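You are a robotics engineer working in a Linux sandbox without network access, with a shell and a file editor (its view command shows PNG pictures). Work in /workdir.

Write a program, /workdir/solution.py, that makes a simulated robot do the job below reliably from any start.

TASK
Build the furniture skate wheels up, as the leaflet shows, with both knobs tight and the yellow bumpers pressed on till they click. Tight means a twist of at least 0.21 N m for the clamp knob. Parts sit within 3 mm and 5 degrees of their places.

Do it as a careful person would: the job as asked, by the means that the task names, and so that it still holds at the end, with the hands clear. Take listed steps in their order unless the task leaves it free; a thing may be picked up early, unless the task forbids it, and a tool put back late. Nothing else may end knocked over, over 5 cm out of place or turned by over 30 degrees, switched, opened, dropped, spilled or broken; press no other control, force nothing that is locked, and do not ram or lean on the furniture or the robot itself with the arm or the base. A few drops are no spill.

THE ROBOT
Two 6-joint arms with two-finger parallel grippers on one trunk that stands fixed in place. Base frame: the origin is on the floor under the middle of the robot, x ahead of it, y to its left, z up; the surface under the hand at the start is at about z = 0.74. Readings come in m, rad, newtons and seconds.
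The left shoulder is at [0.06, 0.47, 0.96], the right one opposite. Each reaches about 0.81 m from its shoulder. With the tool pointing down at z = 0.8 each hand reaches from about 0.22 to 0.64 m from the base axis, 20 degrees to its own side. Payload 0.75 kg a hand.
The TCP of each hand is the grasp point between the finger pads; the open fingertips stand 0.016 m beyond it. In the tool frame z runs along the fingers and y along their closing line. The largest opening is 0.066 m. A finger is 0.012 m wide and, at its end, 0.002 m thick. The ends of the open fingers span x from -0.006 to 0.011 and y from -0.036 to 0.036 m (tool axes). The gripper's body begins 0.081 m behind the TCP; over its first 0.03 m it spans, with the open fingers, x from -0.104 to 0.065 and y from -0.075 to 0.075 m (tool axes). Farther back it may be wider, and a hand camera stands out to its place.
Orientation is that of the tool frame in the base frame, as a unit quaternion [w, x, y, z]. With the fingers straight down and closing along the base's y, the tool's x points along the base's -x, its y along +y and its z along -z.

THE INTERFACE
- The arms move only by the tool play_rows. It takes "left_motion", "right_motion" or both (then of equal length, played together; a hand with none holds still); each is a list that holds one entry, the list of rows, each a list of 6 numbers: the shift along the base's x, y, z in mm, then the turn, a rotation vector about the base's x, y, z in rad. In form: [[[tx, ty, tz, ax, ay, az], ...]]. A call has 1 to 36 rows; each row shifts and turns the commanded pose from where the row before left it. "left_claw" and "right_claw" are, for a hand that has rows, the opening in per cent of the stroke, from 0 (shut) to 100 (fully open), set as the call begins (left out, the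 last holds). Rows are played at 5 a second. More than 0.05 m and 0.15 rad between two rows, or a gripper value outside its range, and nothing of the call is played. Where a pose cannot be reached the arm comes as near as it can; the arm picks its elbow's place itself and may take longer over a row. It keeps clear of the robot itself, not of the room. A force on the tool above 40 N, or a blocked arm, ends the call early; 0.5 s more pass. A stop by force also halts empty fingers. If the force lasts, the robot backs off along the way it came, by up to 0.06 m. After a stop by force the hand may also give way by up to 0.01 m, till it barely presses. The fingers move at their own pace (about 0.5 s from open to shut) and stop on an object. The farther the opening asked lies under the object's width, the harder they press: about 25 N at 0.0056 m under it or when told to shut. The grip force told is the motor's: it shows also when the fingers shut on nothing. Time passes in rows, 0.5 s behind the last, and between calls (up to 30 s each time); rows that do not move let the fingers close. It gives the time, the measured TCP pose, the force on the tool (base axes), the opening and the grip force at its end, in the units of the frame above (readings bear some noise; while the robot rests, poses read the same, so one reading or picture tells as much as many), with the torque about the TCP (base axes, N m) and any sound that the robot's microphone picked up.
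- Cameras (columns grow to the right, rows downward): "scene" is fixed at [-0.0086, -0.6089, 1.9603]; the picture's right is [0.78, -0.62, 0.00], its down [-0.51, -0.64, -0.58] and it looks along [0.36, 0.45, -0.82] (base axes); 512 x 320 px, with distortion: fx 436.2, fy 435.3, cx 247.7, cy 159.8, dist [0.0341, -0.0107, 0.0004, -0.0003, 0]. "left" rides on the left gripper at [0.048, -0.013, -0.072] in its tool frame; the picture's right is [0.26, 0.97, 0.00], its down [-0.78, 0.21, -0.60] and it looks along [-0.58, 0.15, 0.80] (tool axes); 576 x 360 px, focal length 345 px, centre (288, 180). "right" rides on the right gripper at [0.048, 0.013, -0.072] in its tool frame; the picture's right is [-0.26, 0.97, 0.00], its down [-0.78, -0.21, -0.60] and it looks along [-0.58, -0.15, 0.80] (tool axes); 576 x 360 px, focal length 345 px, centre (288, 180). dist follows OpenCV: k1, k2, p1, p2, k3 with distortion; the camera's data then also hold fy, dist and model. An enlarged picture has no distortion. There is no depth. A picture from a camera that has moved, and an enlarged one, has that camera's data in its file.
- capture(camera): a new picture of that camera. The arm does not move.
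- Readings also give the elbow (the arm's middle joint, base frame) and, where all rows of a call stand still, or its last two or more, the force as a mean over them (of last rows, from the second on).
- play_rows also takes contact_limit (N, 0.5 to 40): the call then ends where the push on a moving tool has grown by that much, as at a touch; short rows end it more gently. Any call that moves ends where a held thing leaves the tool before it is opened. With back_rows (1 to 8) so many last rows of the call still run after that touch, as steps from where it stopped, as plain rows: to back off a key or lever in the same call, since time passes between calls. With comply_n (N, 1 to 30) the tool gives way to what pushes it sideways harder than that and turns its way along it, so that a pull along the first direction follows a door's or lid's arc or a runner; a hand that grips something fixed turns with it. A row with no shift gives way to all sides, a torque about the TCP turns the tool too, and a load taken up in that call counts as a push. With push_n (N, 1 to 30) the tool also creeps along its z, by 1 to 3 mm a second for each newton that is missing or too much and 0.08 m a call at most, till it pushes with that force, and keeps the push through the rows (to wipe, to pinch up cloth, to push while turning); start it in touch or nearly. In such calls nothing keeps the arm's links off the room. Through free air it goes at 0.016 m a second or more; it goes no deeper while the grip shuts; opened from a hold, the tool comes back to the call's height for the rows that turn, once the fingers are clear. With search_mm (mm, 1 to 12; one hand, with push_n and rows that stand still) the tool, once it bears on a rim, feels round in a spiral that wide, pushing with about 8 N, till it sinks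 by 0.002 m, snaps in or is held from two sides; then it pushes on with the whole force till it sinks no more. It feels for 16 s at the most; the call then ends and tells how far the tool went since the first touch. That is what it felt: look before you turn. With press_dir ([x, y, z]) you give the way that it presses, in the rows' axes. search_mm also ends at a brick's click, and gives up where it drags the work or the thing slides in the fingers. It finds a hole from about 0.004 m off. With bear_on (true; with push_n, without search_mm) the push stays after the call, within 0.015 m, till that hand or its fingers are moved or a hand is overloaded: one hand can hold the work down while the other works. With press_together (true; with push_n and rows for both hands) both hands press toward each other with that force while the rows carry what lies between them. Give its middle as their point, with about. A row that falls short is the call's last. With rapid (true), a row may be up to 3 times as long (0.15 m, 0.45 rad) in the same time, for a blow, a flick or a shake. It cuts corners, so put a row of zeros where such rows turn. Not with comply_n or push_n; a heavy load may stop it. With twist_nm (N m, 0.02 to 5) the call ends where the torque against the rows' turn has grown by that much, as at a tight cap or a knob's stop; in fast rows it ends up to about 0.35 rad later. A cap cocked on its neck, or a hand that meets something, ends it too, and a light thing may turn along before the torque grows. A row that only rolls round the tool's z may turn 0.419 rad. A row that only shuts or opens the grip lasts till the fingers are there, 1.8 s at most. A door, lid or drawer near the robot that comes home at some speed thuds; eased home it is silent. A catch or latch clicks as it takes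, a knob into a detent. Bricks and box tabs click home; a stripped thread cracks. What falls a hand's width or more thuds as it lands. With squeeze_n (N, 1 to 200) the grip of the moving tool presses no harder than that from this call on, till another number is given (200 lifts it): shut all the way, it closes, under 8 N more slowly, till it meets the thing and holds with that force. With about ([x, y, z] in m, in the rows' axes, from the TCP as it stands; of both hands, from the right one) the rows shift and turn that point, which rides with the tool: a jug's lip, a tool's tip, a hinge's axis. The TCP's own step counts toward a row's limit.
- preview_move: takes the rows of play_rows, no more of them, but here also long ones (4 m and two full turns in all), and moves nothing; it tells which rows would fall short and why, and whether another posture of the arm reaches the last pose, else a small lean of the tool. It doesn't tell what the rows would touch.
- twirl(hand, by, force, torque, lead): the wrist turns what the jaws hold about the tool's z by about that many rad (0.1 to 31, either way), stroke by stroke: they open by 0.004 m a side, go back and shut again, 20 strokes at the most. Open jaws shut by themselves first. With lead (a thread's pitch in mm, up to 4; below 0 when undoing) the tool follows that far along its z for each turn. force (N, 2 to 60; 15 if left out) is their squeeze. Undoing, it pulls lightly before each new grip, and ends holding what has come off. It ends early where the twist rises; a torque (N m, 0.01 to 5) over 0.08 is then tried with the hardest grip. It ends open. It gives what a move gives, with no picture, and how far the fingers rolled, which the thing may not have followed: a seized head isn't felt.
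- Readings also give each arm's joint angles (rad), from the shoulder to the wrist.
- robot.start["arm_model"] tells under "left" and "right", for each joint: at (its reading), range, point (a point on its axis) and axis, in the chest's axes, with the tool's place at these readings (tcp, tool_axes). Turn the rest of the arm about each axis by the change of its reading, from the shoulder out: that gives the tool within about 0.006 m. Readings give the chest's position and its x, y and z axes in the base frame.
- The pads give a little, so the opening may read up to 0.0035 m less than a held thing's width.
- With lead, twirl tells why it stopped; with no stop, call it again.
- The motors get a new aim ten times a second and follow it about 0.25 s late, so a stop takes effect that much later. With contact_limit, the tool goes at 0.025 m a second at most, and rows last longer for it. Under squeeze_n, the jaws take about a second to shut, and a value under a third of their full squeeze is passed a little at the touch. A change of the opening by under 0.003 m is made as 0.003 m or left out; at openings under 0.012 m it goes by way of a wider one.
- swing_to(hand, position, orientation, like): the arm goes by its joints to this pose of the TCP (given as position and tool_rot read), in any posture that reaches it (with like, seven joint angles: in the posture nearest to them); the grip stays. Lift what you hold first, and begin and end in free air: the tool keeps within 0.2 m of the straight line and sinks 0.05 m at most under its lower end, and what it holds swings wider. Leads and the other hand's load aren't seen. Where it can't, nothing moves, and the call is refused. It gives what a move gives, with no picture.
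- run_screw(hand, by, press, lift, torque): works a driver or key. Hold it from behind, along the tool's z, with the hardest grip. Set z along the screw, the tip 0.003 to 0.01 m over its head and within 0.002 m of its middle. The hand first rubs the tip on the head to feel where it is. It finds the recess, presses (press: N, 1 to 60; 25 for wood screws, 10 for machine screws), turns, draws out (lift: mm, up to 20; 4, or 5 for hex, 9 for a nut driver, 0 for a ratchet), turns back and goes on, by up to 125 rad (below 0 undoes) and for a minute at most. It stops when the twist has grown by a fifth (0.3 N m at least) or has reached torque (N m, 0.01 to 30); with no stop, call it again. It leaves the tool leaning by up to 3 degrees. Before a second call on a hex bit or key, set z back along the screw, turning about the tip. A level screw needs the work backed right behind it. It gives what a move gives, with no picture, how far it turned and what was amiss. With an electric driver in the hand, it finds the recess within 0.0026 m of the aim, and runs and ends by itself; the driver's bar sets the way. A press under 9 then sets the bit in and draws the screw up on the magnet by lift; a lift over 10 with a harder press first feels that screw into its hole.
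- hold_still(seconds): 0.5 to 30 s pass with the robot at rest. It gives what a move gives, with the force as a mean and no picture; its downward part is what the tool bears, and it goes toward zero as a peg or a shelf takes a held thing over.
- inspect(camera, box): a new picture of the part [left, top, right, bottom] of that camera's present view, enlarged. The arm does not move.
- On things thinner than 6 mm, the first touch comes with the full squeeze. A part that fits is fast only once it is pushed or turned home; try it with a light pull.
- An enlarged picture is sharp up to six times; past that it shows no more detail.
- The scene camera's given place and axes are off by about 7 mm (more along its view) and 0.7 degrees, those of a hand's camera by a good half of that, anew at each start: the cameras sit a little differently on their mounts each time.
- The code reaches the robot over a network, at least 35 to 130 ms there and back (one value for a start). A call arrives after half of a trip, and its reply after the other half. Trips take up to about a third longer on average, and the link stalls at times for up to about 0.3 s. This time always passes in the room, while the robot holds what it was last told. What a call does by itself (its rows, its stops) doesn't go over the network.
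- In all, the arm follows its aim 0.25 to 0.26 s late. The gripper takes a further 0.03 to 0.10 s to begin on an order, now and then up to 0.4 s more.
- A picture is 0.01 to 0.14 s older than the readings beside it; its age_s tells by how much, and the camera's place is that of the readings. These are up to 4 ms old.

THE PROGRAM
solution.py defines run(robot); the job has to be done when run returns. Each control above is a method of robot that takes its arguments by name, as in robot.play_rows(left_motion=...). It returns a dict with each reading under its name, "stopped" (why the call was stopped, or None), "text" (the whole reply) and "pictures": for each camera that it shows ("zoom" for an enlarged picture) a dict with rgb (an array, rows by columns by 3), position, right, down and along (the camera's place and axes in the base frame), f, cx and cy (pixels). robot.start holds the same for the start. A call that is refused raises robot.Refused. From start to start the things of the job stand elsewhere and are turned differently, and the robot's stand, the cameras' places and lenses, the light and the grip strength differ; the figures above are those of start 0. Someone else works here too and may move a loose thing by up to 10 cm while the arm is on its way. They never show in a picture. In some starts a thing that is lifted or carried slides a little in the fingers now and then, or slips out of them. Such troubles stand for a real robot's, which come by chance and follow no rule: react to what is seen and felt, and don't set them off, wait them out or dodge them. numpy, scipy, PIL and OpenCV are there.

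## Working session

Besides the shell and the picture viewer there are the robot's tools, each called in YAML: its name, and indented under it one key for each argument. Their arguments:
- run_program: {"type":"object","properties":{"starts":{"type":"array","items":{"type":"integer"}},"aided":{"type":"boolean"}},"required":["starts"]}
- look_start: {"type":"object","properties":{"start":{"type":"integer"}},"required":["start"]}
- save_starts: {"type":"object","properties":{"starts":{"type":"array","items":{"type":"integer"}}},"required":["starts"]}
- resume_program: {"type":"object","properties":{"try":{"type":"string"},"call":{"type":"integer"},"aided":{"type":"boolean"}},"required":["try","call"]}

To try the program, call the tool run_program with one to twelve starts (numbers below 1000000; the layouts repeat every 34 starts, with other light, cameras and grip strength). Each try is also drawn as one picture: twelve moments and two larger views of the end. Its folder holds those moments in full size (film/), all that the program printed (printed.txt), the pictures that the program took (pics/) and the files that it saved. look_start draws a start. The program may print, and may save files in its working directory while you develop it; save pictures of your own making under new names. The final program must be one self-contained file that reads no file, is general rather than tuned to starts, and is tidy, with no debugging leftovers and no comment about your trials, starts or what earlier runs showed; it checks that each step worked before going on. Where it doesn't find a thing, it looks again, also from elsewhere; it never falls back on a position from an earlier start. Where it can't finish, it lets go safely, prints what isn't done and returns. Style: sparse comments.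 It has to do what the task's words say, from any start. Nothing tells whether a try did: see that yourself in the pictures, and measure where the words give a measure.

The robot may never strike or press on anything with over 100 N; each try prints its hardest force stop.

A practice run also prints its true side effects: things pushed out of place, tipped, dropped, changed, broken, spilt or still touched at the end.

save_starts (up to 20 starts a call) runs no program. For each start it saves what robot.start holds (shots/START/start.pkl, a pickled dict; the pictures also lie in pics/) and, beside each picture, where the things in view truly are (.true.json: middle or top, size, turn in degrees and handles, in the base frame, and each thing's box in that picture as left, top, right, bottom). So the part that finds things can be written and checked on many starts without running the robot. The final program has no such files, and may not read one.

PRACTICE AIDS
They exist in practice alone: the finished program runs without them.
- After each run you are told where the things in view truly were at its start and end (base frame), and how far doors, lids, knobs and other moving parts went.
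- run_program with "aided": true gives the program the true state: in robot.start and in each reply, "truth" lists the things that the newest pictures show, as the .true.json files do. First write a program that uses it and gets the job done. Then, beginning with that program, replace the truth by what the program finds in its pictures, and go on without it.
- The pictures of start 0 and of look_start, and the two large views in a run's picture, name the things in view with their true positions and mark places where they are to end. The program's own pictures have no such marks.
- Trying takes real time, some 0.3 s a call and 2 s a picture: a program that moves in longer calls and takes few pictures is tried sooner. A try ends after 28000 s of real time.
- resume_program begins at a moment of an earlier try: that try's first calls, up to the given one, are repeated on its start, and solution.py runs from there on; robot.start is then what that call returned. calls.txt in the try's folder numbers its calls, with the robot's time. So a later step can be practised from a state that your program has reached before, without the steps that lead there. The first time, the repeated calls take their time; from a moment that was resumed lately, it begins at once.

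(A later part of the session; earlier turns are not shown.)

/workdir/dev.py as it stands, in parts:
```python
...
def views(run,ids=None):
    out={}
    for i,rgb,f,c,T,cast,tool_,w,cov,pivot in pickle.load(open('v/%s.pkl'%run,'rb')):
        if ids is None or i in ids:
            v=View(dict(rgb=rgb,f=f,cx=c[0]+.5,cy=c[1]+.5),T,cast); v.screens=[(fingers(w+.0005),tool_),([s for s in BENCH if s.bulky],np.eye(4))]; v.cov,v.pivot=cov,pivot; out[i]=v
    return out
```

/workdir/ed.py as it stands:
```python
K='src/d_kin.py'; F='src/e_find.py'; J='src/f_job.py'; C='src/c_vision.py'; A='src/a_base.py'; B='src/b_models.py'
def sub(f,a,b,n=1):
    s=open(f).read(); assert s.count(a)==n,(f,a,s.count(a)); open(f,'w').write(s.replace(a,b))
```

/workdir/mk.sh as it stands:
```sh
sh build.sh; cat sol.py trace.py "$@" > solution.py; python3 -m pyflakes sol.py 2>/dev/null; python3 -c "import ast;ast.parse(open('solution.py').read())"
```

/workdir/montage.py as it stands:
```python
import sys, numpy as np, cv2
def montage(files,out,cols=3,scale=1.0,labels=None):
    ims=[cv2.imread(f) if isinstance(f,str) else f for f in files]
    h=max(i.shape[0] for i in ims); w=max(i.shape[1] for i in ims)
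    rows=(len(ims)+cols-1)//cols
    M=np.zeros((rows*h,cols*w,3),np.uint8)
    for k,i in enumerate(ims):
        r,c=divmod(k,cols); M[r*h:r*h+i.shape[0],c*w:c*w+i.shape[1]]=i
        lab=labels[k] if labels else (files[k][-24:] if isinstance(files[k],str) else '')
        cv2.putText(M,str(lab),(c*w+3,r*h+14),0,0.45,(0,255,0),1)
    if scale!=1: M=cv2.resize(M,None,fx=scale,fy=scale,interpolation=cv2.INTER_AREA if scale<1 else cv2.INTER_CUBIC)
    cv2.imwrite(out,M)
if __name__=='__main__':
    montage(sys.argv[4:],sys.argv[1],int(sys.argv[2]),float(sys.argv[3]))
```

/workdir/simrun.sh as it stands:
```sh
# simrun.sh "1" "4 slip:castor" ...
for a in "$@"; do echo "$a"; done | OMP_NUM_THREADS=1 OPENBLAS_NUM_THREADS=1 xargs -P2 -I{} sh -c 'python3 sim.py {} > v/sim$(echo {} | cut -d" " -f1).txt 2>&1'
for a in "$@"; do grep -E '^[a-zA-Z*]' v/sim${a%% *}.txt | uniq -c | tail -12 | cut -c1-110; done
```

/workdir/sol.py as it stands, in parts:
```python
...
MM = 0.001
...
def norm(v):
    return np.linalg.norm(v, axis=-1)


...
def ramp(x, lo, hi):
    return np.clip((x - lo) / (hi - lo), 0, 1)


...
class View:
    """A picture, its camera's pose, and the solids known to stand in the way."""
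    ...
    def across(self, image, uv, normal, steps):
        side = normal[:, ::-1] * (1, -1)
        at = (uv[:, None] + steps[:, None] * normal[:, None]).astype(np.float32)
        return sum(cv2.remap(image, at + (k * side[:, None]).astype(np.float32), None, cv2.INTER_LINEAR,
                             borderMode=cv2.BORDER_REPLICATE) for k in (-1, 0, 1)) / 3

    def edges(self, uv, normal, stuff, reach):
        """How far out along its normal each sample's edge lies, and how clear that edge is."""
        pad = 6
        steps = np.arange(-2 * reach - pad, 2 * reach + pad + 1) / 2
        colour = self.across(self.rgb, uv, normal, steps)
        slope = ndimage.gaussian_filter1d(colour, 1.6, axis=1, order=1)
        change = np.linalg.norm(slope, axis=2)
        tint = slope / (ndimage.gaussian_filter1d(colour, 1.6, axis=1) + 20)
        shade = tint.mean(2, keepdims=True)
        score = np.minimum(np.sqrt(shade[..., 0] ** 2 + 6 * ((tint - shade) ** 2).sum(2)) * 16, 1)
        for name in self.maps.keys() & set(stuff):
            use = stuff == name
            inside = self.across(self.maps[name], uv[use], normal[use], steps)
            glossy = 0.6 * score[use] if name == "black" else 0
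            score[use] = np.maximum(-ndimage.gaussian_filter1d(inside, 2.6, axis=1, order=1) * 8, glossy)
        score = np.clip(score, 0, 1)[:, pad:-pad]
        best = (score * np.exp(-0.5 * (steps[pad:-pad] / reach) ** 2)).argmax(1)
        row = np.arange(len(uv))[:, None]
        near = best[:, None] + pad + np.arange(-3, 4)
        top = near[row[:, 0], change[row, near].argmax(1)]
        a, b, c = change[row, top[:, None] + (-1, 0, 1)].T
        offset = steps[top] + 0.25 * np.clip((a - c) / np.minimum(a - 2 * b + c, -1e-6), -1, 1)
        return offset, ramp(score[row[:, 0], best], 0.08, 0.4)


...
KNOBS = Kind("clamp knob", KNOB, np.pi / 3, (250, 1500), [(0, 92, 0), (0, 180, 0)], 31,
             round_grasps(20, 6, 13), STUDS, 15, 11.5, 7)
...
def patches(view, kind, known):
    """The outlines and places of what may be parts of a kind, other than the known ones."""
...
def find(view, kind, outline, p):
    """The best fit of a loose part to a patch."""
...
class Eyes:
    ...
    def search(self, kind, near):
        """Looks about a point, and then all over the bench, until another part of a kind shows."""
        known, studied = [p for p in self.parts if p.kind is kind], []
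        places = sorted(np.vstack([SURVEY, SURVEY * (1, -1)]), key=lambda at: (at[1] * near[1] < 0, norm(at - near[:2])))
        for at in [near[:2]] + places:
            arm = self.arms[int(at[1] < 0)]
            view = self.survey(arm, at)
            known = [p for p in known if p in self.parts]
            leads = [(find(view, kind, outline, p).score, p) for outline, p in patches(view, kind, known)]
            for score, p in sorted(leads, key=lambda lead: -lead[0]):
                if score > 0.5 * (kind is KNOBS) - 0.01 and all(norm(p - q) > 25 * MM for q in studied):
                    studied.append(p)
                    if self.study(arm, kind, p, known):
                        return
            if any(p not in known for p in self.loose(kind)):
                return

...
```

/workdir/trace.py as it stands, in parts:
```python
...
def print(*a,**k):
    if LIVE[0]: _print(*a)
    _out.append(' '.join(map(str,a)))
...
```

```bash
cd /workdir; cat > t6.py <<'E'
import dev,sol,sys,re
from dev import *
src=open('sol.py').read()
def variant(a,b):
    assert a in src; m={}; exec(src.replace(a,b),m); return m['View'].edges
g='            glossy = 0.6 * score[use] if name == "black" else 0\n'
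VAR=[View.edges,
 variant(g,'            glossy = (0.6 + 0.6 * np.minimum(np.roll(inside, 5, 1), np.roll(inside, -5, 1))) * score[use] if name == "black" else 0\n'),
 variant(g,g+'            if name == "black": inside = inside * ramp(self.across(self.light, uv[use], normal[use], steps), 5.0, 3.9)\n'),
 variant(g,'            glossy = 0.9 * score[use] if name == "black" else 0\n')]
for run in sys.argv[1:]:
  V=views(run); n=0
  for i,v in V.items():
    for o,p in patches(v,KNOBS,[]):
        View.edges=VAR[0]; f=find(v,KNOBS,o,p)
        if f.score<0.5 or f.shown<0.7: continue
        sc=[f.score]
        for e in VAR[1:]: View.edges=e; sc.append(find(v,KNOBS,o,p).score)
        print(run[-2:],i,'(%4.0f,%4.0f) sh %.1f'%(*f.T[:2,3]*1000,f.shown),*['%.2f'%s for s in sc])
E
(python3 t6.py 021_start65 019_start45 > v/o1.txt &  python3 t6.py 019_start57 019_start51 > v/o2.txt; wait); cat v/o1.txt v/o2.txt | awk '{printf "%s%s", $0, (NR%2?"  |  ":"\n")}' | head -60
```

```text
65 6 ( 168,-105) sh 1.0 0.59 0.61 0.59 0.62  |  65 10 ( -23, 242) sh 1.0 0.52 0.39 0.45 0.51
65 12 (  62, 422) sh 1.0 0.50 0.50 0.48 0.49  |  65 14 (  58, 423) sh 1.0 0.77 0.77 0.78 0.78
65 21 (  -3,-255) sh 1.0 0.56 0.59 0.55 0.57  |  65 23 ( -50,-453) sh 1.0 0.81 0.85 0.79 0.80
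65 25 ( -51,-453) sh 1.0 0.75 0.76 0.76 0.77  |  65 31 ( -52,-453) sh 1.0 0.77 0.83 0.79 0.81
45 8 ( -30, 416) sh 1.0 0.86 0.86 0.86 0.86  |  45 12 ( -30, 416) sh 1.0 0.82 0.82 0.79 0.82
45 19 (  88,-477) sh 1.0 0.54 0.56 0.55 0.55  |  45 21 (  84,-477) sh 1.0 0.57 0.57 0.56 0.56
45 116 ( -30, 416) sh 1.0 0.78 0.76 0.73 0.76  |  57 10 ( 134, 318) sh 1.0 0.91 0.89 0.88 0.88
57 12 ( 134, 318) sh 1.0 0.85 0.85 0.84 0.83  |  57 17 (-175,-291) sh 1.0 0.56 0.51 0.45 0.47
57 19 ( 135,-317) sh 1.0 0.78 0.80 0.81 0.81  |  57 21 (  -3,-257) sh 0.9 0.50 0.48 0.51 0.51
57 21 ( 135,-317) sh 1.0 0.74 0.74 0.74 0.74  |  57 128 ( 134, 319) sh 1.0 0.83 0.83 0.83 0.81
57 191 ( 135,-317) sh 1.0 0.90 0.86 0.92 0.88  |  57 208 (   0, -85) sh 1.0 1.00 1.00 1.00 1.00
57 210 (   0, -86) sh 1.0 0.75 0.62 0.75 0.59  |  57 286 (  -1, -86) sh 1.0 0.80 0.80 0.80 0.80
57 289 ( 134, 318) sh 1.0 0.84 0.84 0.83 0.87  |  57 299 (  -0,  88) sh 1.0 0.89 0.84 0.84 0.86
51 6 ( 101, 392) sh 0.7 0.66 0.66 0.69 0.66  |  51 12 (  97, 388) sh 1.0 0.80 0.80 0.82 0.79
51 14 (  97, 388) sh 1.0 0.86 0.86 0.82 0.86  |  51 21 ( -15, 208) sh 1.0 0.52 0.50 0.49 0.51
51 21 (  60,-267) sh 1.0 0.52 0.50 0.52 0.53  |  51 23 (  58,-263) sh 0.7 0.73 0.74 0.73 0.74
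51 25 (  57,-263) sh 1.0 0.81 0.81 0.81 0.81  |  51 113 ( -21,-349) sh 1.0 0.51 0.65 0.52 0.61
51 115 ( -29,-502) sh 1.0 0.57 0.62 0.57 0.58  |  51 127 ( -67,-396) sh 1.0 0.53 0.57 0.53 0.60
51 169 (-184,-366) sh 1.0 0.53 0.55 0.52 0.56  |  51 258 (  58,-263) sh 1.0 0.88 0.88 0.88 0.89
51 279 (  -1, -86) sh 1.0 0.86 0.65 0.87 0.84  |  51 298 (  -0, -85) sh 1.0 0.80 0.80 0.80 0.79
51 335 (  -0, -86) sh 1.0 0.69 0.72 0.69 0.69  |  51 361 (  -1, -85) sh 1.0 0.85 0.85 0.85 0.85
51 364 (  97, 388) sh 1.0 0.81 0.77 0.75 0.77  |  51 395 (  -0,  86) sh 1.0 0.92 0.93 0.93 0.93
51 409 (  30, -58) sh 0.8 0.60 0.70 0.57 0.56  |  51 412 (  -4, 132) sh 1.0 0.98 0.98 0.98 0.98
51 412 (   0, -96) sh 1.0 0.64 0.66 0.64 0.65  |  51 414 (  -4, 132) sh 1.0 0.79 0.79 0.77 0.78
51 418 (  -4, 132) sh 1.0 0.95 0.95 0.95 0.95  |  51 420 (  -4, 131) sh 1.0 0.92 0.91 0.91 0.92
51 422 (  -3, 132) sh 1.0 0.82 0.82 0.82 0.81  |  51 424 (  -4, 132) sh 0.9 0.94 0.94 0.94 0.94
51 426 (  -3, 132) sh 1.0 0.65 0.63 0.65 0.65  |  51 428 (  60, -94) sh 1.0 0.53 0.56 0.53 0.57
51 428 (  -4, 131) sh 1.0 0.90 0.91 0.90 0.89  |  51 432 (  -4, 132) sh 1.0 0.88 0.88 0.88 0.88
51 434 (   1, -85) sh 1.0 0.70 0.40 0.40 0.41  |  51 434 (  11, -99) sh 1.0 0.52 0.55 0.56 0.53
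51 436 (  -0, -85) sh 1.0 0.69 0.80 0.77 0.76  |  51 438 (   0, -86) sh 1.0 0.71 0.69 0.69 0.69
51 440 (  -0, -85) sh 1.0 0.71 0.71 0.71 0.71  |  51 442 (   0, -85) sh 1.0 0.71 0.69 0.72 0.70
51 445 (  -4, 131) sh 0.8 0.96 0.96 0.96 0.96  |  51 445 (   1, -87) sh 1.0 0.74 0.75 0.74 0.74
51 447 (  -4, 131) sh 1.0 0.95 0.95 0.95 0.95  |  51 447 (  40, -78) sh 0.7 0.54 0.52 0.54 0.54
51 459 (  -4, 132) sh 1.0 0.84 0.84 0.84 0.85  |  51 469 (  -4, 131) sh 1.0 0.87 0.87 0.88 0.88
51 469 ( -51, -53) sh 1.0 0.50 0.44 0.44 0.46  |  51 471 (  76, -54) sh 1.0 0.53 0.46 0.52 0.55
51 473 (  18,-125) sh 1.0 0.59 0.61 0.62 0.64  |  51 475 ( -17, 147) sh 1.0 0.56 0.56 0.57 0.60
51 477 (-144, 270) sh 0.8 0.64 0.64 0.64 0.69  |  51 477 (  -3, 132) sh 1.0 0.85 0.83 0.85 0.83
51 491 (  -4, 131) sh 1.0 0.85 0.84 0.86 0.85  |  51 493 (  -5, -85) sh 1.0 0.59 0.78 0.62 0.60
51 495 (   0, -85) sh 1.0 0.97 0.95 0.95 0.95  |  51 503 (  -4, 132) sh 1.0 0.87 0.87 0.86 0.86
51 505 ( -83,  93) sh 1.0 0.56 0.58 0.56 0.58  |  51 509 (  -4, 132) sh 1.0 0.75 0.77 0.76 0.75
51 511 (  -4, 132) sh 1.0 0.65 0.65 0.65 0.83  |  
```

```bash
cd /workdir; cat > e3.py <<'E'
from ed import *
sub(J,'''        known, studied = [p for p in self.parts if p.kind is kind], []
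''','''        known = [p for p in self.parts if p.kind is kind]
        studied = [p.middle for p in self.parts if p.seat is not None and kind is KNOBS]
''')
sub(J,'''all(norm(p - q) > 25 * MM for q in studied):''','''all(norm((p - q)[:2]) > 28 * MM for q in studied):''')
E
python3 e3.py; sh mk.sh; time sh simrun.sh "5 slip:castor" "11" "18" "31"
```

```text
      1 ** slip
      1 castor: it left the tool
      1 The skate is built.
      1 calls 517 pics 70 time 801 cpu 86
      1 RESULT 5 ++++++++++++ calls 515
      1 The skate is built.
      1 calls 641 pics 70 time 899 cpu 98
      1 RESULT 11 ++++++++++++ calls 640
      1 The skate is built.
      1 calls 508 pics 67 time 789 cpu 77
      1 RESULT 18 ++++++++++++ calls 507
      1 The skate is built.
      1 calls 459 pics 66 time 733 cpu 76
      1 RESULT 31 ++++++++++++ calls 458
real	2m59.672s
user	5m11.938s
sys	0m25.781s
```

run_program:
  starts: [86,99,93,97,78,83,88,96,68,69]

```text
start 86: the program ran to its end; ended at 1008 s after 577 calls; force stops 0; side effects: none; picture: runs/022_start86/film.png
truly, at the start (base frame, m): castor middle [0.52, 0.165, 0.775], turned -90.0 degrees; castor middle [0.641, 0.366, 0.775], turned -67.0 degrees; castor middle [0.665, -0.414, 0.775], turned 77.0 degrees; castor middle [0.568, -0.312, 0.775], turned 6.0 degrees; keeper bar middle [0.62, 0.178, 0.76], turned -149.0 degrees; keeper bar middle [0.513, -0.493, 0.76], turned -178.0 degrees; corner bumper middle [0.497, 0.36, 0.764], turned -119.0 degrees; corner bumper middle [0.36, 0.247, 0.75], turned 1.0 degrees; corner bumper middle [0.43, -0.295, 0.764], turned 90.0 degrees; corner bumper middle [0.48, -0.397, 0.764], turned -52.0 degrees; clamp knob middle [0.675, 0.263, 0.767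], turned -37.0 degrees; clamp knob middle [0.592, -0.38, 0.767], turned 11.0 degrees; castor wheel middle [0.52, 0.165, 0.788], turned to -0.0 degrees (shut 0.0, open 360.0); skate deck middle [0.535, -0.07, 0.777], turned -90.0 degrees; castor wheel middle [0.568, -0.312, 0.788], turned to -0.0 degrees (shut 0.0, open 360.0); skate job board middle [0.535, -0.07, 0.752], turned -90.0 degrees
truly, at the end (base frame, m): castor middle [0.472, 0.014, 0.796], turned -91.0 degrees; castor middle [0.601, 0.014, 0.796], turned -90.0 degrees; castor middle [0.6, -0.155, 0.796], turned 90.0 degrees; castor middle [0.471, -0.156, 0.796], turned 90.0 degrees; keeper bar middle [0.536, 0.014, 0.784], turned -91.0 degrees; keeper bar middle [0.536, -0.155, 0.784], turned -90.0 degrees; corner bumper middle [0.623, 0.066, 0.785], turned 92.0 degrees; corner bumper middle [0.449, 0.067, 0.785], turned -14.0 degrees; corner bumper middle [0.448, -0.207, 0.785], turned 105.0 degrees; corner bumper middle [0.622, -0.208, 0.785], turned -21.0 degrees; clamp knob middle [0.536, 0.014, 0.803], turned -129.0 degrees; clamp knob middle [0.536, -0.156, 0.803], turned -19.0 degrees; towel middle [0.522, 0.586, 0.761], its own corners [[0.486, 0.559, 0.743], [0.572, 0.481, 0.743], [0.551, 0.742, 0.745], [0.388, 0.587, 0.744]], 30% lying open; orange t-shirt middle [0.521, -0.671, 0.772], its own corners (two of the hem, then the upper outer ends) [[0.436, -0.685, 0.742], [0.513, -0.667, 0.741], [0.569, -0.769, 0.741], [0.464, -0.597, 0.741]], the middle of its top edge [0.611, -0.699, 0.742], 20% lying open
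truly, parts that move: castor wheel turns from 0 (shut) to 360 (open) degrees: -0 at the start, -0 to -0 on the way, 0 at the end; castor wheel turns from 0 (shut) to 360 (open) degrees: -0 at the start, -0 to 0.5 on the way, 0.5 at the end; castor wheel turns from 0 (shut) to 360 (open) degrees: -0 at the start, -0 to -0 on the way, -0 at the end; castor wheel turns from 0 (shut) to 360 (open) degrees: 0 at the start, 0 to 0 on the way, -0 at the end; castor wheel turns from 0 (shut) to 360 (open) degrees: -0 at the start, -0 to -0 on the way, 0 at the end; castor wheel turns from 0 (shut) to 360 (open) degrees: -0.2 at the start, -0.2 to -0.2 on the way, -0.2 at the end; castor wheel turns from 0 (shut) to 360 (open) degrees: -0.2 at the start, -0.2 to -0.2 on the way, -0.2 at the end; castor wheel turns from 0 (shut) to 360 (open) degrees: -0.2 at the start, -0.2 to -0.2 on the way, -0.2 at the end
The skate is built.
calls 578 pics 69 time 1008 cpu 41

start 99: the program ran to its end; ended at 1179 s after 728 calls; force stops 2, the hardest at 40 N; side effects: none; picture: runs/022_start99/film.png
truly, at the start (base frame, m): castor middle [0.52, 0.215, 0.775], turned -90.0 degrees; castor middle [0.674, 0.262, 0.775], turned 3.0 degrees; castor middle [0.531, -0.27, 0.775], turned 177.0 degrees; castor middle [0.63, -0.255, 0.775], turned -90.0 degrees; keeper bar middle [0.515, 0.428, 0.758], turned 9.0 degrees; keeper bar middle [0.638, -0.368, 0.76], turned -131.0 degrees; corner bumper middle [0.422, 0.391, 0.764], turned 61.0 degrees; corner bumper middle [0.411, 0.228, 0.764], turned -111.0 degrees; corner bumper middle [0.43, -0.245, 0.764], turned 90.0 degrees; corner bumper middle [0.468, -0.386, 0.764], turned 163.0 degrees; clamp knob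 middle [0.594, 0.402, 0.767], turned -91.0 degrees; clamp knob middle [0.484, -0.473, 0.754], turned 13.0 degrees; castor wheel middle [0.52, 0.215, 0.788], turned to 0.0 degrees (shut 0.0, open 360.0); skate deck middle [0.535, -0.02, 0.777], turned -90.0 degrees; skate job board middle [0.535, -0.02, 0.752], turned -90.0 degrees; castor wheel middle [0.531, -0.27, 0.788], turned to 0.0 degrees (shut 0.0, open 360.0)
truly, at the end (base frame, m): castor middle [0.6, 0.063, 0.796], turned -90.0 degrees; castor middle [0.473, 0.063, 0.796], turned -90.0 degrees; castor middle [0.472, -0.105, 0.796], turned -90.0 degrees; castor middle [0.6, -0.106, 0.796], turned -90.0 degrees; keeper bar middle [0.535, 0.064, 0.784], turned -90.0 degrees; keeper bar middle [0.537, -0.106, 0.784], turned -91.0 degrees; corner bumper middle [0.449, 0.116, 0.785], turned 15.0 degrees; corner bumper middle [0.623, 0.116, 0.785], turned -95.0 degrees; corner bumper middle [0.623, -0.158, 0.785], turned 89.0 degrees; corner bumper middle [0.449, -0.158, 0.785], turned -171.0 degrees; clamp knob middle [0.536, 0.064, 0.803], turned 168.0 degrees; clamp knob middle [0.536, -0.106, 0.803], turned -38.0 degrees; orange t-shirt middle [0.521, -0.621, 0.772], its own corners (two of the hem, then the upper outer ends) [[0.436, -0.635, 0.742], [0.513, -0.617, 0.741], [0.569, -0.719, 0.741], [0.464, -0.547, 0.741]], the middle of its top edge [0.611, -0.649, 0.742], 20% lying open; towel middle [0.522, 0.636, 0.761], its own corners [[0.486, 0.609, 0.743], [0.572, 0.531, 0.743], [0.551, 0.792, 0.745], [0.388, 0.637, 0.744]], 30% lying open
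truly, parts that move: castor wheel turns from 0 (shut) to 360 (open) degrees: 0 at the start, 0 to 0 on the way, 0 at the end; castor wheel turns from 0 (shut) to 360 (open) degrees: 0 at the start, -0.7 to 0 on the way, -0.7 at the end; castor wheel turns from 0 (shut) to 360 (open) degrees: -0 at the start, -0 to -0 on the way, -0 at the end; castor wheel turns from 0 (shut) to 360 (open) degrees: 0 at the start, 0 to 0.5 on the way, 0.5 at the end; castor wheel turns from 0 (shut) to 360 (open) degrees: 0.7 at the start, 0.7 to 0.7 on the way, 0.7 at the end; castor wheel turns from 0 (shut) to 360 (open) degrees: 0.7 at the start, 0.7 to 0.7 on the way, 0.7 at the end; castor wheel turns from 0 (shut) to 360 (open) degrees: 0.7 at the start, 0.7 to 0.7 on the way, 0.7 at the end; castor wheel turns from 0 (shut) to 360 (open) degrees: 0.7 at the start, 0.7 to 0.7 on the way, 0.7 at the end
bumper: the fingers did not close on it
The skate is built.
calls 729 pics 81 time 1179 cpu 44

start 93: the program ran to its end; ended at 1035 s after 583 calls; force stops 0; side effects: none; picture: runs/022_start93/film.png
truly, at the start (base frame, m): castor middle [0.507, 0.227, 0.775], turned 142.0 degrees; castor middle [0.533, 0.349, 0.775], turned -169.0 degrees; castor middle [0.646, -0.342, 0.775], turned -50.0 degrees; castor middle [0.63, -0.255, 0.775], turned -90.0 degrees; keeper bar middle [0.629, 0.31, 0.76], turned 90.0 degrees; corner bumper middle [0.43, 0.205, 0.764], turned 90.0 degrees; corner bumper middle [0.341, 0.236, 0.75], turned 137.0 degrees; corner bumper middle [0.39, -0.254, 0.764], turned -63.0 degrees; corner bumper middle [0.401, -0.335, 0.764], turned -148.0 degrees; clamp knob middle [0.655, 0.368, 0.767], turned 15.0 degrees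; castor wheel middle [0.507, 0.227, 0.788], turned to -0.0 degrees (shut 0.0, open 360.0); skate deck middle [0.535, -0.02, 0.777], turned -90.0 degrees; skate job board middle [0.535, -0.02, 0.752], turned -90.0 degrees; castor wheel middle [0.63, -0.255, 0.788], turned to 0.0 degrees (shut 0.0, open 360.0); castor wheel middle [0.533, 0.349, 0.788], turned to -0.0 degrees (shut 0.0, open 360.0); castor wheel middle [0.646, -0.342, 0.788], turned to 0.0 degrees (shut 0.0, open 360.0)
truly, at the end (base frame, m): castor middle [0.471, 0.066, 0.796], turned 90.0 degrees; castor middle [0.471, -0.103, 0.796], turned 90.0 degrees; keeper bar middle [0.535, 0.066, 0.784], turned 89.0 degrees; keeper bar middle [0.535, -0.103, 0.784], turned -91.0 degrees; corner bumper middle [0.447, 0.118, 0.785], turned 121.0 degrees; corner bumper middle [0.447, -0.156, 0.785], turned -117.0 degrees; orange t-shirt middle [0.521, -0.621, 0.772], its own corners (two of the hem, then the upper outer ends) [[0.436, -0.635, 0.742], [0.513, -0.617, 0.741], [0.569, -0.719, 0.741], [0.464, -0.547, 0.741]], the middle of its top edge [0.611, -0.649, 0.742], 20% lying open
truly, parts that move: castor wheel turns from 0 (shut) to 360 (open) degrees: -0 at the start, -0 to -0 on the way, -0 at the end; castor wheel turns from 0 (shut) to 360 (open) degrees: 0 at the start, 0 to 0.2 on the way, 0.2 at the end; castor wheel turns from 0 (shut) to 360 (open) degrees: -0 at the start, -0 to -0 on the way, -0 at the end; castor wheel turns from 0 (shut) to 360 (open) degrees: 0 at the start, 0 to 0.4 on the way, 0.4 at the end; castor wheel turns from 0 (shut) to 360 (open) degrees: 0.2 at the start, 0.2 to 0.2 on the way, 0.2 at the end; castor wheel turns from 0 (shut) to 360 (open) degrees: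 0.1 at the start, 0.1 to 0.1 on the way, 0.1 at the end; castor wheel turns from 0 (shut) to 360 (open) degrees: 0.1 at the start, 0.1 to 0.1 on the way, 0.1 at the end; castor wheel turns from 0 (shut) to 360 (open) degrees: 0.1 at the start, 0.1 to 0.1 on the way, 0.1 at the end
castor: it is no longer where it was
The skate is built.
calls 584 pics 76 time 1035 cpu 47

start 97: the program ran to its end; ended at 1339 s after 837 calls; force stops 1, the hardest at 40 N; side effects: none; picture: runs/022_start97/film.png
truly, at the start (base frame, m): castor middle [0.57, 0.265, 0.775], turned -90.0 degrees; castor middle [0.651, 0.264, 0.775], turned -75.0 degrees; castor middle [0.711, -0.384, 0.775], turned -153.0 degrees; castor middle [0.68, -0.205, 0.775], turned -90.0 degrees; keeper bar middle [0.555, 0.377, 0.76], turned 34.0 degrees; keeper bar middle [0.752, -0.29, 0.757], turned -124.0 degrees; corner bumper middle [0.407, 0.243, 0.757], turned -97.0 degrees; corner bumper middle [0.382, 0.319, 0.75], turned 152.0 degrees; corner bumper middle [0.532, -0.288, 0.764], turned -69.0 degrees; clamp knob middle [0.655, 0.42, 0.767], turned -139.0 degrees; clamp knob middle [0.581, -0.216, 0.767], turned -36.0 degrees; castor wheel middle [0.57, 0.265, 0.788], turned to -0.0 degrees (shut 0.0, open 360.0); orange t-shirt middle [0.571, -0.571, 0.772], its own corners (two of the hem, then the upper outer ends) [[0.486, -0.585, 0.742], [0.563, -0.567, 0.741], [0.619, -0.669, 0.741], [0.514, -0.497, 0.741]], the middle of its top edge [0.661, -0.599, 0.742], 20% lying open; skate deck middle [0.585, 0.03, 0.777], turned -90.0 degrees; skate job board middle [0.585, 0.03, 0.752], turned -90.0 degrees; castor wheel middle [0.651, 0.264, 0.788], turned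 to -0.0 degrees (shut 0.0, open 360.0)
truly, at the end (base frame, m): castor middle [0.521, 0.114, 0.796], turned -90.0 degrees; castor middle [0.648, 0.114, 0.796], turned -90.0 degrees; castor middle [0.52, -0.056, 0.796], turned -90.0 degrees; castor middle [0.649, -0.055, 0.796], turned -90.0 degrees; keeper bar middle [0.584, 0.114, 0.784], turned -90.0 degrees; keeper bar middle [0.584, -0.056, 0.784], turned -91.0 degrees; corner bumper middle [0.497, 0.166, 0.785], turned 21.0 degrees; corner bumper middle [0.671, 0.166, 0.785], turned -155.0 degrees; corner bumper middle [0.498, -0.108, 0.785], turned -58.0 degrees; corner bumper middle [0.672, -0.108, 0.785], turned -110.0 degrees; clamp knob middle [0.584, 0.114, 0.803], turned 126.0 degrees; clamp knob middle [0.585, -0.056, 0.803], turned -74.0 degrees; orange t-shirt middle [0.571, -0.571, 0.772], its own corners (two of the hem, then the upper outer ends) [[0.486, -0.585, 0.742], [0.563, -0.567, 0.741], [0.619, -0.669, 0.741], [0.514, -0.497, 0.741]], the middle of its top edge [0.661, -0.599, 0.742], 20% lying open
truly, parts that move: castor wheel turns from 0 (shut) to 360 (open) degrees: -0 at the start, -0.1 to -0 on the way, -0.1 at the end; castor wheel turns from 0 (shut) to 360 (open) degrees: -0 at the start, -0 to -0 on the way, 0 at the end; castor wheel turns from 0 (shut) to 360 (open) degrees: 0 at the start, 0 to 0 on the way, 0 at the end; castor wheel turns from 0 (shut) to 360 (open) degrees: -0 at the start, -0 to -0 on the way, -0 at the end; castor wheel turns from 0 (shut) to 360 (open) degrees: -0.6 at the start, -0.6 to -0.6 on the way, -0.6 at the end; castor wheel turns from 0 (shut) to 360 (open) degrees: -0.2 at the start, -0.2 to -0.2 on the way, -0.2 at the end; castor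 wheel turns from 0 (shut) to 360 (open) degrees: -18.7 at the start, -18.7 to -18.7 on the way, -18.7 at the end; castor wheel turns from 0 (shut) to 360 (open) degrees: -18.7 at the start, -18.7 to -18.7 on the way, -18.7 at the end
The skate is built.
calls 838 pics 87 time 1339 cpu 47

start 78: the program ran to its end; ended at 1169 s after 648 calls; force stops 0; side effects: none; picture: runs/022_start78/film.png
truly, at the start (base frame, m): castor middle [0.515, 0.279, 0.775], turned -171.0 degrees; castor middle [0.542, 0.467, 0.775], turned -167.0 degrees; castor middle [0.546, -0.213, 0.775], turned 86.0 degrees; castor middle [0.667, -0.249, 0.775], turned 2.0 degrees; keeper bar middle [0.565, 0.355, 0.76], turned -90.0 degrees; keeper bar middle [0.663, -0.383, 0.76], turned 148.0 degrees; corner bumper middle [0.392, 0.261, 0.764], turned 63.0 degrees; corner bumper middle [0.347, 0.332, 0.75], turned 55.0 degrees; corner bumper middle [0.342, -0.206, 0.75], turned -60.0 degrees; corner bumper middle [0.466, -0.347, 0.764], turned -66.0 degrees; clamp knob middle [0.675, 0.387, 0.767], turned 92.0 degrees; clamp knob middle [0.531, -0.361, 0.767], turned 177.0 degrees; castor wheel middle [0.515, 0.279, 0.788], turned to 0.0 degrees (shut 0.0, open 360.0); skate deck middle [0.535, 0.03, 0.777], turned -90.0 degrees; skate job board middle [0.535, 0.03, 0.752], turned -90.0 degrees; castor wheel middle [0.546, -0.213, 0.788], turned to 0.0 degrees (shut 0.0, open 360.0)
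truly, at the end (base frame, m): castor middle [0.471, 0.115, 0.796], turned 90.0 degrees; castor middle [0.599, 0.115, 0.796], turned 90.0 degrees; castor middle [0.599, -0.055, 0.796], turned 90.0 degrees; castor middle [0.471, -0.054, 0.796], turned 90.0 degrees; keeper bar middle [0.535, 0.115, 0.784], turned -91.0 degrees; keeper bar middle [0.535, -0.055, 0.784], turned 89.0 degrees; corner bumper middle [0.621, 0.167, 0.785], turned 77.0 degrees; corner bumper middle [0.447, 0.167, 0.785], turned 26.0 degrees; corner bumper middle [0.447, -0.107, 0.785], turned -49.0 degrees; corner bumper middle [0.621, -0.107, 0.785], turned -51.0 degrees; clamp knob middle [0.534, 0.115, 0.803], turned 16.0 degrees; clamp knob middle [0.534, -0.055, 0.803], turned 160.0 degrees; towel middle [0.522, 0.686, 0.761], its own corners [[0.486, 0.659, 0.743], [0.572, 0.581, 0.743], [0.551, 0.842, 0.745], [0.388, 0.687, 0.744]], 30% lying open
truly, parts that move: castor wheel turns from 0 (shut) to 360 (open) degrees: 0 at the start, -0.4 to 0.1 on the way, -0.4 at the end; castor wheel turns from 0 (shut) to 360 (open) degrees: 0 at the start, 0 to 0 on the way, 0 at the end; castor wheel turns from 0 (shut) to 360 (open) degrees: 0 at the start, 0 to 0 on the way, 0 at the end; castor wheel turns from 0 (shut) to 360 (open) degrees: 0 at the start, -0.4 to 0 on the way, -0.4 at the end; castor wheel turns from 0 (shut) to 360 (open) degrees: -0 at the start, -0 to -0 on the way, 0 at the end; castor wheel turns from 0 (shut) to 360 (open) degrees: 0.8 at the start, 0.8 to 0.8 on the way, 0.8 at the end; castor wheel turns from 0 (shut) to 360 (open) degrees: 0.7 at the start, 0.7 to 0.7 on the way, 0.7 at the end; castor wheel turns from 0 (shut) to 360 (open) degrees: 16.9 at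 the start, 16.9 to 16.9 on the way, 16.9 at the end
The skate is built.
calls 649 pics 69 time 1169 cpu 38

start 83: the program ran to its end; ended at 1431 s after 919 calls; force stops 0; side effects: none; picture: runs/022_start83/film.png
truly, at the start (base frame, m): castor middle [0.57, 0.265, 0.775], turned -90.0 degrees; castor middle [0.728, 0.352, 0.775], turned 37.0 degrees; castor middle [0.57, -0.205, 0.775], turned -90.0 degrees; castor middle [0.731, -0.295, 0.775], turned 55.0 degrees; keeper bar middle [0.644, 0.364, 0.76], turned -15.0 degrees; keeper bar middle [0.601, -0.375, 0.76], turned -6.0 degrees; corner bumper middle [0.495, 0.45, 0.764], turned -160.0 degrees; corner bumper middle [0.436, 0.367, 0.764], turned 110.0 degrees; corner bumper middle [0.448, -0.209, 0.764], turned 117.0 degrees; corner bumper middle [0.411, -0.267, 0.757], turned 88.0 degrees; clamp knob middle [0.705, 0.443, 0.767], turned 87.0 degrees; clamp knob middle [0.672, -0.375, 0.767], turned 132.0 degrees; castor wheel middle [0.57, 0.265, 0.788], turned to -0.0 degrees (shut 0.0, open 360.0); skate deck middle [0.585, 0.03, 0.777], turned -90.0 degrees; castor wheel middle [0.57, -0.205, 0.788], turned to -0.0 degrees (shut 0.0, open 360.0); skate job board middle [0.585, 0.03, 0.752], turned -90.0 degrees
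truly, at the end (base frame, m): castor middle [0.649, 0.114, 0.796], turned -90.0 degrees; castor middle [0.521, 0.115, 0.796], turned 90.0 degrees; castor middle [0.647, -0.055, 0.796], turned -90.0 degrees; castor middle [0.52, -0.056, 0.796], turned 90.0 degrees; keeper bar middle [0.584, 0.114, 0.784], turned -91.0 degrees; keeper bar middle [0.584, -0.055, 0.784], turned 89.0 degrees; corner bumper middle [0.497, 0.167, 0.785], turned 157.0 degrees; corner bumper middle [0.671, 0.166, 0.785], turned 145.0 degrees; corner bumper middle [0.67, -0.108, 0.785], turned -134.0 degrees; corner bumper middle [0.496, -0.107, 0.785], turned -74.0 degrees; clamp knob middle [0.584, 0.115, 0.803], turned -10.0 degrees; clamp knob middle [0.584, -0.055, 0.803], turned 94.0 degrees; orange t-shirt middle [0.571, -0.57, 0.772], its own corners (two of the hem, then the upper outer ends) [[0.486, -0.585, 0.742], [0.563, -0.567, 0.741], [0.619, -0.669, 0.741], [0.514, -0.497, 0.741]], the middle of its top edge [0.661, -0.598, 0.742], 20% lying open; towel middle [0.572, 0.686, 0.761], its own corners [[0.536, 0.659, 0.743], [0.621, 0.581, 0.743], [0.6, 0.843, 0.745], [0.438, 0.687, 0.744]], 30% lying open
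truly, parts that move: castor wheel turns from 0 (shut) to 360 (open) degrees: -0 at the start, -0 to -0 on the way, -0 at the end; castor wheel turns from 0 (shut) to 360 (open) degrees: -0 at the start, -0 to -0 on the way, -0 at the end; castor wheel turns from 0 (shut) to 360 (open) degrees: -0 at the start, -43.2 to -0 on the way, -43.2 at the end; castor wheel turns from 0 (shut) to 360 (open) degrees: 0 at the start, 0 to 0 on the way, 0 at the end; castor wheel turns from 0 (shut) to 360 (open) degrees: 0 at the start, 0 to 0 on the way, -0 at the end; castor wheel turns from 0 (shut) to 360 (open) degrees: -1.5 at the start, -1.5 to -1.5 on the way, -1.5 at the end; castor wheel turns from 0 (shut) to 360 (open) degrees: -1.3 at the start, -1.3 to -1.3 on the way, -1.3 at the end; castor wheel turns from 0 (shut) to 360 (open) degrees: -18 at the start, -18 to -17.9 on the way, -17.9 at the end
The skate is built.
calls 920 pics 77 time 1431 cpu 42

start 88: the program ran to its end; ended at 1912 s after 1061 calls; force stops 1, the hardest at 40 N; side effects: none; picture: runs/022_start88/film.png
truly, at the start (base frame, m): castor middle [0.504, 0.223, 0.775], turned -129.0 degrees; castor middle [0.661, 0.364, 0.775], turned -178.0 degrees; castor middle [0.52, -0.255, 0.775], turned -90.0 degrees; castor middle [0.667, -0.373, 0.775], turned -31.0 degrees; keeper bar middle [0.607, 0.226, 0.76], turned 109.0 degrees; keeper bar middle [0.612, -0.267, 0.76], turned -116.0 degrees; corner bumper middle [0.483, 0.399, 0.764], turned 56.0 degrees; corner bumper middle [0.345, 0.311, 0.75], turned -18.0 degrees; corner bumper middle [0.453, -0.241, 0.764], turned 122.0 degrees; corner bumper middle [0.334, -0.302, 0.75], turned 166.0 degrees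; clamp knob middle [0.55, 0.355, 0.767], turned -5.0 degrees; clamp knob middle [0.566, -0.346, 0.767], turned 125.0 degrees; castor wheel middle [0.504, 0.223, 0.788], turned to 0.0 degrees (shut 0.0, open 360.0); castor wheel middle [0.52, -0.255, 0.788], turned to 0.0 degrees (shut 0.0, open 360.0); skate deck middle [0.535, -0.02, 0.777], turned -90.0 degrees; skate job board middle [0.535, -0.02, 0.752], turned -90.0 degrees
truly, at the end (base frame, m): castor middle [0.599, 0.066, 0.796], turned -90.0 degrees; castor middle [0.471, 0.066, 0.796], turned 90.0 degrees; castor middle [0.599, -0.104, 0.796], turned -90.0 degrees; castor middle [0.471, -0.103, 0.796], turned 90.0 degrees; keeper bar middle [0.536, 0.067, 0.784], turned 89.0 degrees; keeper bar middle [0.535, -0.103, 0.784], turned -90.0 degrees; corner bumper middle [0.448, 0.118, 0.785], turned 12.0 degrees; corner bumper middle [0.622, 0.118, 0.785], turned 8.0 degrees; corner bumper middle [0.622, -0.156, 0.785], turned 125.0 degrees; corner bumper middle [0.448, -0.156, 0.785], turned 167.0 degrees; clamp knob middle [0.535, 0.066, 0.803], turned 97.0 degrees; clamp knob middle [0.535, -0.104, 0.803], turned 86.0 degrees; orange t-shirt middle [0.521, -0.621, 0.772], its own corners (two of the hem, then the upper outer ends) [[0.436, -0.635, 0.742], [0.513, -0.617, 0.741], [0.569, -0.719, 0.741], [0.464, -0.547, 0.741]], the middle of its top edge [0.611, -0.649, 0.742], 20% lying open; towel middle [0.522, 0.636, 0.761], its own corners [[0.486, 0.609, 0.743], [0.572, 0.531, 0.743], [0.551, 0.792, 0.745], [0.388, 0.637, 0.744]], 30% lying open
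truly, parts that move: castor wheel turns from 0 (shut) to 360 (open) degrees: 0 at the start, 0 to 0 on the way, 0 at the end; castor wheel turns from 0 (shut) to 360 (open) degrees: 0 at the start, 0 to 0 on the way, 0 at the end; castor wheel turns from 0 (shut) to 360 (open) degrees: 0 at the start, 0 to 0 on the way, -0 at the end; castor wheel turns from 0 (shut) to 360 (open) degrees: -0 at the start, -0 to -0 on the way, 0 at the end; castor wheel turns from 0 (shut) to 360 (open) degrees: -1.1 at the start, -1.1 to -1.1 on the way, -1.1 at the end; castor wheel turns from 0 (shut) to 360 (open) degrees: -1.1 at the start, -1.1 to -1.1 on the way, -1.1 at the end; castor wheel turns from 0 (shut) to 360 (open) degrees: -1.9 at the start, -1.9 to -1.9 on the way, -1.9 at the end; castor wheel turns from 0 (shut) to 360 (open) degrees: -1.8 at the start, -1.8 to -1.8 on the way, -1.8 at the end
castor: it is no longer where it was
clamp knob: it is not where it was put
clamp knob: it does not come tight
clamp knob: the left arm did not get where it was sent
The skate is built.
calls 1062 pics 259 time 1912 cpu 216

start 96: the program ran to its end; ended at 1657 s after 1026 calls; force stops 1, the hardest at 40 N; side effects: none; picture: runs/022_start96/film.png
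truly, at the start (base frame, m): castor middle [0.565, 0.331, 0.775], turned -44.0 degrees; castor middle [0.685, 0.425, 0.775], turned 179.0 degrees; castor middle [0.57, -0.205, 0.775], turned -90.0 degrees; castor middle [0.708, -0.219, 0.775], turned 32.0 degrees; keeper bar middle [0.687, 0.32, 0.76], turned -100.0 degrees; keeper bar middle [0.561, -0.351, 0.76], turned 158.0 degrees; corner bumper middle [0.534, 0.254, 0.764], turned 156.0 degrees; corner bumper middle [0.445, 0.379, 0.764], turned 131.0 degrees; corner bumper middle [0.497, -0.19, 0.764], turned -67.0 degrees; corner bumper middle [0.406, -0.254, 0.75], turned 45.0 degrees; clamp knob middle [0.556, 0.42, 0.767], turned 157.0 degrees; clamp knob middle [0.677, -0.408, 0.767], turned 133.0 degrees; castor wheel middle [0.565, 0.331, 0.788], turned to -0.0 degrees (shut 0.0, open 360.0); castor wheel middle [0.57, -0.205, 0.788], turned to 0.0 degrees (shut 0.0, open 360.0); skate deck middle [0.585, 0.03, 0.777], turned -90.0 degrees
truly, at the end (base frame, m): castor middle [0.649, 0.116, 0.796], turned -90.0 degrees; castor middle [0.521, 0.116, 0.796], turned 90.0 degrees; castor middle [0.648, -0.054, 0.796], turned -90.0 degrees; castor middle [0.52, -0.054, 0.796], turned 90.0 degrees; keeper bar middle [0.585, 0.116, 0.784], turned -91.0 degrees; keeper bar middle [0.585, -0.054, 0.784], turned -90.0 degrees; corner bumper middle [0.498, 0.168, 0.785], turned 163.0 degrees; corner bumper middle [0.672, 0.168, 0.785], turned 127.0 degrees; corner bumper middle [0.672, -0.106, 0.785], turned -104.0 degrees; corner bumper middle [0.498, -0.106, 0.785], turned -2.0 degrees; clamp knob middle [0.585, -0.054, 0.803], turned 116.0 degrees; clamp knob middle [0.585, 0.116, 0.803], turned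 147.0 degrees; orange t-shirt middle [0.571, -0.571, 0.772], its own corners (two of the hem, then the upper outer ends) [[0.486, -0.585, 0.742], [0.563, -0.567, 0.741], [0.619, -0.669, 0.741], [0.514, -0.497, 0.741]], the middle of its top edge [0.661, -0.599, 0.742], 20% lying open; towel middle [0.572, 0.686, 0.761], its own corners [[0.536, 0.659, 0.743], [0.622, 0.581, 0.743], [0.601, 0.842, 0.745], [0.438, 0.687, 0.744]], 30% lying open
truly, parts that move: castor wheel turns from 0 (shut) to 360 (open) degrees: -0 at the start, -0 to 0.7 on the way, 0.7 at the end; castor wheel turns from 0 (shut) to 360 (open) degrees: 0 at the start, 0 to 0.4 on the way, 0.4 at the end; castor wheel turns from 0 (shut) to 360 (open) degrees: 0 at the start, 0 to 0 on the way, 0 at the end; castor wheel turns from 0 (shut) to 360 (open) degrees: -0 at the start, -0 to 19.3 on the way, 19.3 at the end; castor wheel turns from 0 (shut) to 360 (open) degrees: -0 at the start, -0 to -0 on the way, 0 at the end; castor wheel turns from 0 (shut) to 360 (open) degrees: 0.8 at the start, 0.8 to 0.8 on the way, 0.8 at the end; castor wheel turns from 0 (shut) to 360 (open) degrees: -18.5 at the start, -18.5 to -18.5 on the way, -18.5 at the end; castor wheel turns from 0 (shut) to 360 (open) degrees: -18.5 at the start, -18.5 to -18.5 on the way, -18.5 at the end
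castor: stopped in row 4 (right hand): the held thing left the tool; the commanded pose is now the measured one
bumper: it lies otherwise than it seemed
The skate is built.
calls 1027 pics 145 time 1657 cpu 96

start 68: the program ran to its end; ended at 1280 s after 704 calls; force stops 1, the hardest at 40 N; side effects: none; picture: runs/022_start68/film.png
truly, at the start (base frame, m): castor middle [0.52, 0.215, 0.775], turned -90.0 degrees; castor middle [0.66, 0.281, 0.775], turned 97.0 degrees; castor middle [0.52, -0.255, 0.775], turned -90.0 degrees; castor middle [0.705, -0.318, 0.771], turned 1.0 degrees; keeper bar middle [0.565, 0.305, 0.76], turned -90.0 degrees; keeper bar middle [0.609, -0.318, 0.76], turned -93.0 degrees; corner bumper middle [0.388, 0.203, 0.764], turned -142.0 degrees; corner bumper middle [0.351, 0.339, 0.75], turned 42.0 degrees; corner bumper middle [0.409, -0.248, 0.764], turned -58.0 degrees; corner bumper middle [0.476, -0.341, 0.764], turned 85.0 degrees; clamp knob middle [0.503, 0.38, 0.767], turned -155.0 degrees; clamp knob middle [0.611, -0.255, 0.767], turned 125.0 degrees; castor wheel middle [0.52, 0.215, 0.788], turned to -0.0 degrees (shut 0.0, open 360.0); skate deck middle [0.535, -0.02, 0.777], turned -90.0 degrees; skate job board middle [0.535, -0.02, 0.752], turned -90.0 degrees; castor wheel middle [0.52, -0.255, 0.788], turned to -0.0 degrees (shut 0.0, open 360.0)
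truly, at the end (base frame, m): castor middle [0.471, 0.065, 0.796], turned -90.0 degrees; castor middle [0.599, 0.066, 0.796], turned 90.0 degrees; castor middle [0.599, -0.104, 0.796], turned -90.0 degrees; castor middle [0.47, -0.104, 0.796], turned 90.0 degrees; keeper bar middle [0.535, 0.065, 0.784], turned -91.0 degrees; keeper bar middle [0.534, -0.105, 0.784], turned -91.0 degrees; corner bumper middle [0.622, 0.118, 0.785], turned -130.0 degrees; corner bumper middle [0.448, 0.118, 0.785], turned 14.0 degrees; corner bumper middle [0.448, -0.156, 0.785], turned -43.0 degrees; corner bumper middle [0.622, -0.156, 0.785], turned 96.0 degrees; clamp knob middle [0.535, 0.066, 0.803], turned 109.0 degrees; clamp knob middle [0.535, -0.104, 0.803], turned 83.0 degrees; orange t-shirt middle [0.521, -0.621, 0.772], its own corners (two of the hem, then the upper outer ends) [[0.436, -0.635, 0.742], [0.513, -0.617, 0.741], [0.569, -0.719, 0.741], [0.464, -0.547, 0.741]], the middle of its top edge [0.611, -0.649, 0.742], 20% lying open; towel middle [0.522, 0.636, 0.761], its own corners [[0.486, 0.609, 0.743], [0.572, 0.531, 0.743], [0.551, 0.792, 0.745], [0.388, 0.637, 0.744]], 30% lying open
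truly, parts that move: castor wheel turns from 0 (shut) to 360 (open) degrees: -0 at the start, -0 to -0 on the way, 0 at the end; castor wheel turns from 0 (shut) to 360 (open) degrees: -0 at the start, -0.5 to -0 on the way, -0.5 at the end; castor wheel turns from 0 (shut) to 360 (open) degrees: 0 at the start, 0 to 1.3 on the way, 1.3 at the end; castor wheel turns from 0 (shut) to 360 (open) degrees: -19 at the start, -19 to -18.9 on the way, -18.9 at the end; castor wheel turns from 0 (shut) to 360 (open) degrees: -0.5 at the start, -0.5 to -0.5 on the way, -0.5 at the end; castor wheel turns from 0 (shut) to 360 (open) degrees: 34.8 at the start, 34.8 to 62 on the way, 62 at the end; castor wheel turns from 0 (shut) to 360 (open) degrees: 37.8 at the start, 37.8 to 37.8 on the way, 37.8 at the end; castor wheel turns from 0 (shut) to 360 (open) degrees: -18.9 at the start, -18.9 to -18.9 on the way, -18.9 at the end
castor: stopped in row 1 (right hand): the held thing left the tool; the commanded pose is now the measured one
castor: stopped in row 4 (right hand): the held thing left the tool; the commanded pose is now the measured one
castor: it lies otherwise than it seemed
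keeper bar: the fingers did not close on it
keeper bar: stopped in row 6 (left hand): the held thing left the tool; the commanded pose is now the measured one
The skate is built.
calls 705 pics 92 time 1280 cpu 62

start 69: the program ran to its end; ended at 1042 s after 619 calls; force stops 0; side effects: none; picture: runs/022_start69/film.png
truly, at the start (base frame, m): castor middle [0.52, 0.215, 0.775], turned -90.0 degrees; castor middle [0.654, 0.25, 0.775], turned 108.0 degrees; castor middle [0.52, -0.255, 0.775], turned -90.0 degrees; castor middle [0.647, -0.332, 0.775], turned -103.0 degrees; keeper bar middle [0.562, 0.375, 0.76], turned 71.0 degrees; keeper bar middle [0.514, -0.395, 0.76], turned 73.0 degrees; corner bumper middle [0.398, 0.215, 0.764], turned -145.0 degrees; corner bumper middle [0.364, 0.352, 0.757], turned -180.0 degrees; corner bumper middle [0.43, -0.245, 0.764], turned 90.0 degrees; corner bumper middle [0.357, -0.333, 0.75], turned 144.0 degrees; clamp knob middle [0.667, 0.321, 0.767], turned -138.0 degrees; clamp knob middle [0.597, -0.41, 0.767], turned 86.0 degrees; castor wheel middle [0.52, 0.215, 0.788], turned to 0.0 degrees (shut 0.0, open 360.0); castor wheel middle [0.52, -0.255, 0.788], turned to 0.0 degrees (shut 0.0, open 360.0); skate deck middle [0.535, -0.02, 0.777], turned -90.0 degrees; skate job board middle [0.535, -0.02, 0.752], turned -90.0 degrees
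truly, at the end (base frame, m): castor middle [0.47, 0.066, 0.796], turned 90.0 degrees; castor middle [0.471, -0.104, 0.796], turned -90.0 degrees; castor middle [0.598, -0.104, 0.796], turned -90.0 degrees; keeper bar middle [0.535, -0.103, 0.784], turned 90.0 degrees; corner bumper middle [0.447, 0.118, 0.785], turned -160.0 degrees; corner bumper middle [0.622, -0.156, 0.785], turned 90.0 degrees; corner bumper middle [0.448, -0.156, 0.785], turned 160.0 degrees; clamp knob middle [0.535, -0.104, 0.803], turned 74.0 degrees; orange t-shirt middle [0.521, -0.62, 0.772], its own corners (two of the hem, then the upper outer ends) [[0.436, -0.635, 0.742], [0.513, -0.617, 0.741], [0.569, -0.719, 0.741], [0.464, -0.547, 0.741]], the middle of its top edge [0.611, -0.648, 0.742], 20% lying open; towel middle [0.522, 0.636, 0.761], its own corners [[0.486, 0.609, 0.743], [0.571, 0.531, 0.743], [0.55, 0.793, 0.745], [0.388, 0.637, 0.744]], 30% lying open
truly, parts that move: castor wheel turns from 0 (shut) to 360 (open) degrees: 0 at the start, 0 to 0 on the way, 0 at the end; castor wheel turns from 0 (shut) to 360 (open) degrees: 0 at the start, 0 to 0 on the way, -0 at the end; castor wheel turns from 0 (shut) to 360 (open) degrees: -0 at the start, -1.3 to -0 on the way, -1.3 at the end; castor wheel turns from 0 (shut) to 360 (open) degrees: 0 at the start, -0.1 to 0 on the way, -0.1 at the end; castor wheel turns from 0 (shut) to 360 (open) degrees: 0.2 at the start, 0.2 to 0.2 on the way, 0.2 at the end; castor wheel turns from 0 (shut) to 360 (open) degrees: 0.1 at the start, 0.1 to 0.1 on the way, 0.1 at the end; castor wheel turns from 0 (shut) to 360 (open) degrees: 0.1 at the start, 0.1 to 0.1 on the way, 0.1 at the end; castor wheel turns from 0 (shut) to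 360 (open) degrees: 0.1 at the start, 0.1 to 0.1 on the way, 0.1 at the end
The skate is built.
calls 620 pics 73 time 1042 cpu 44
```

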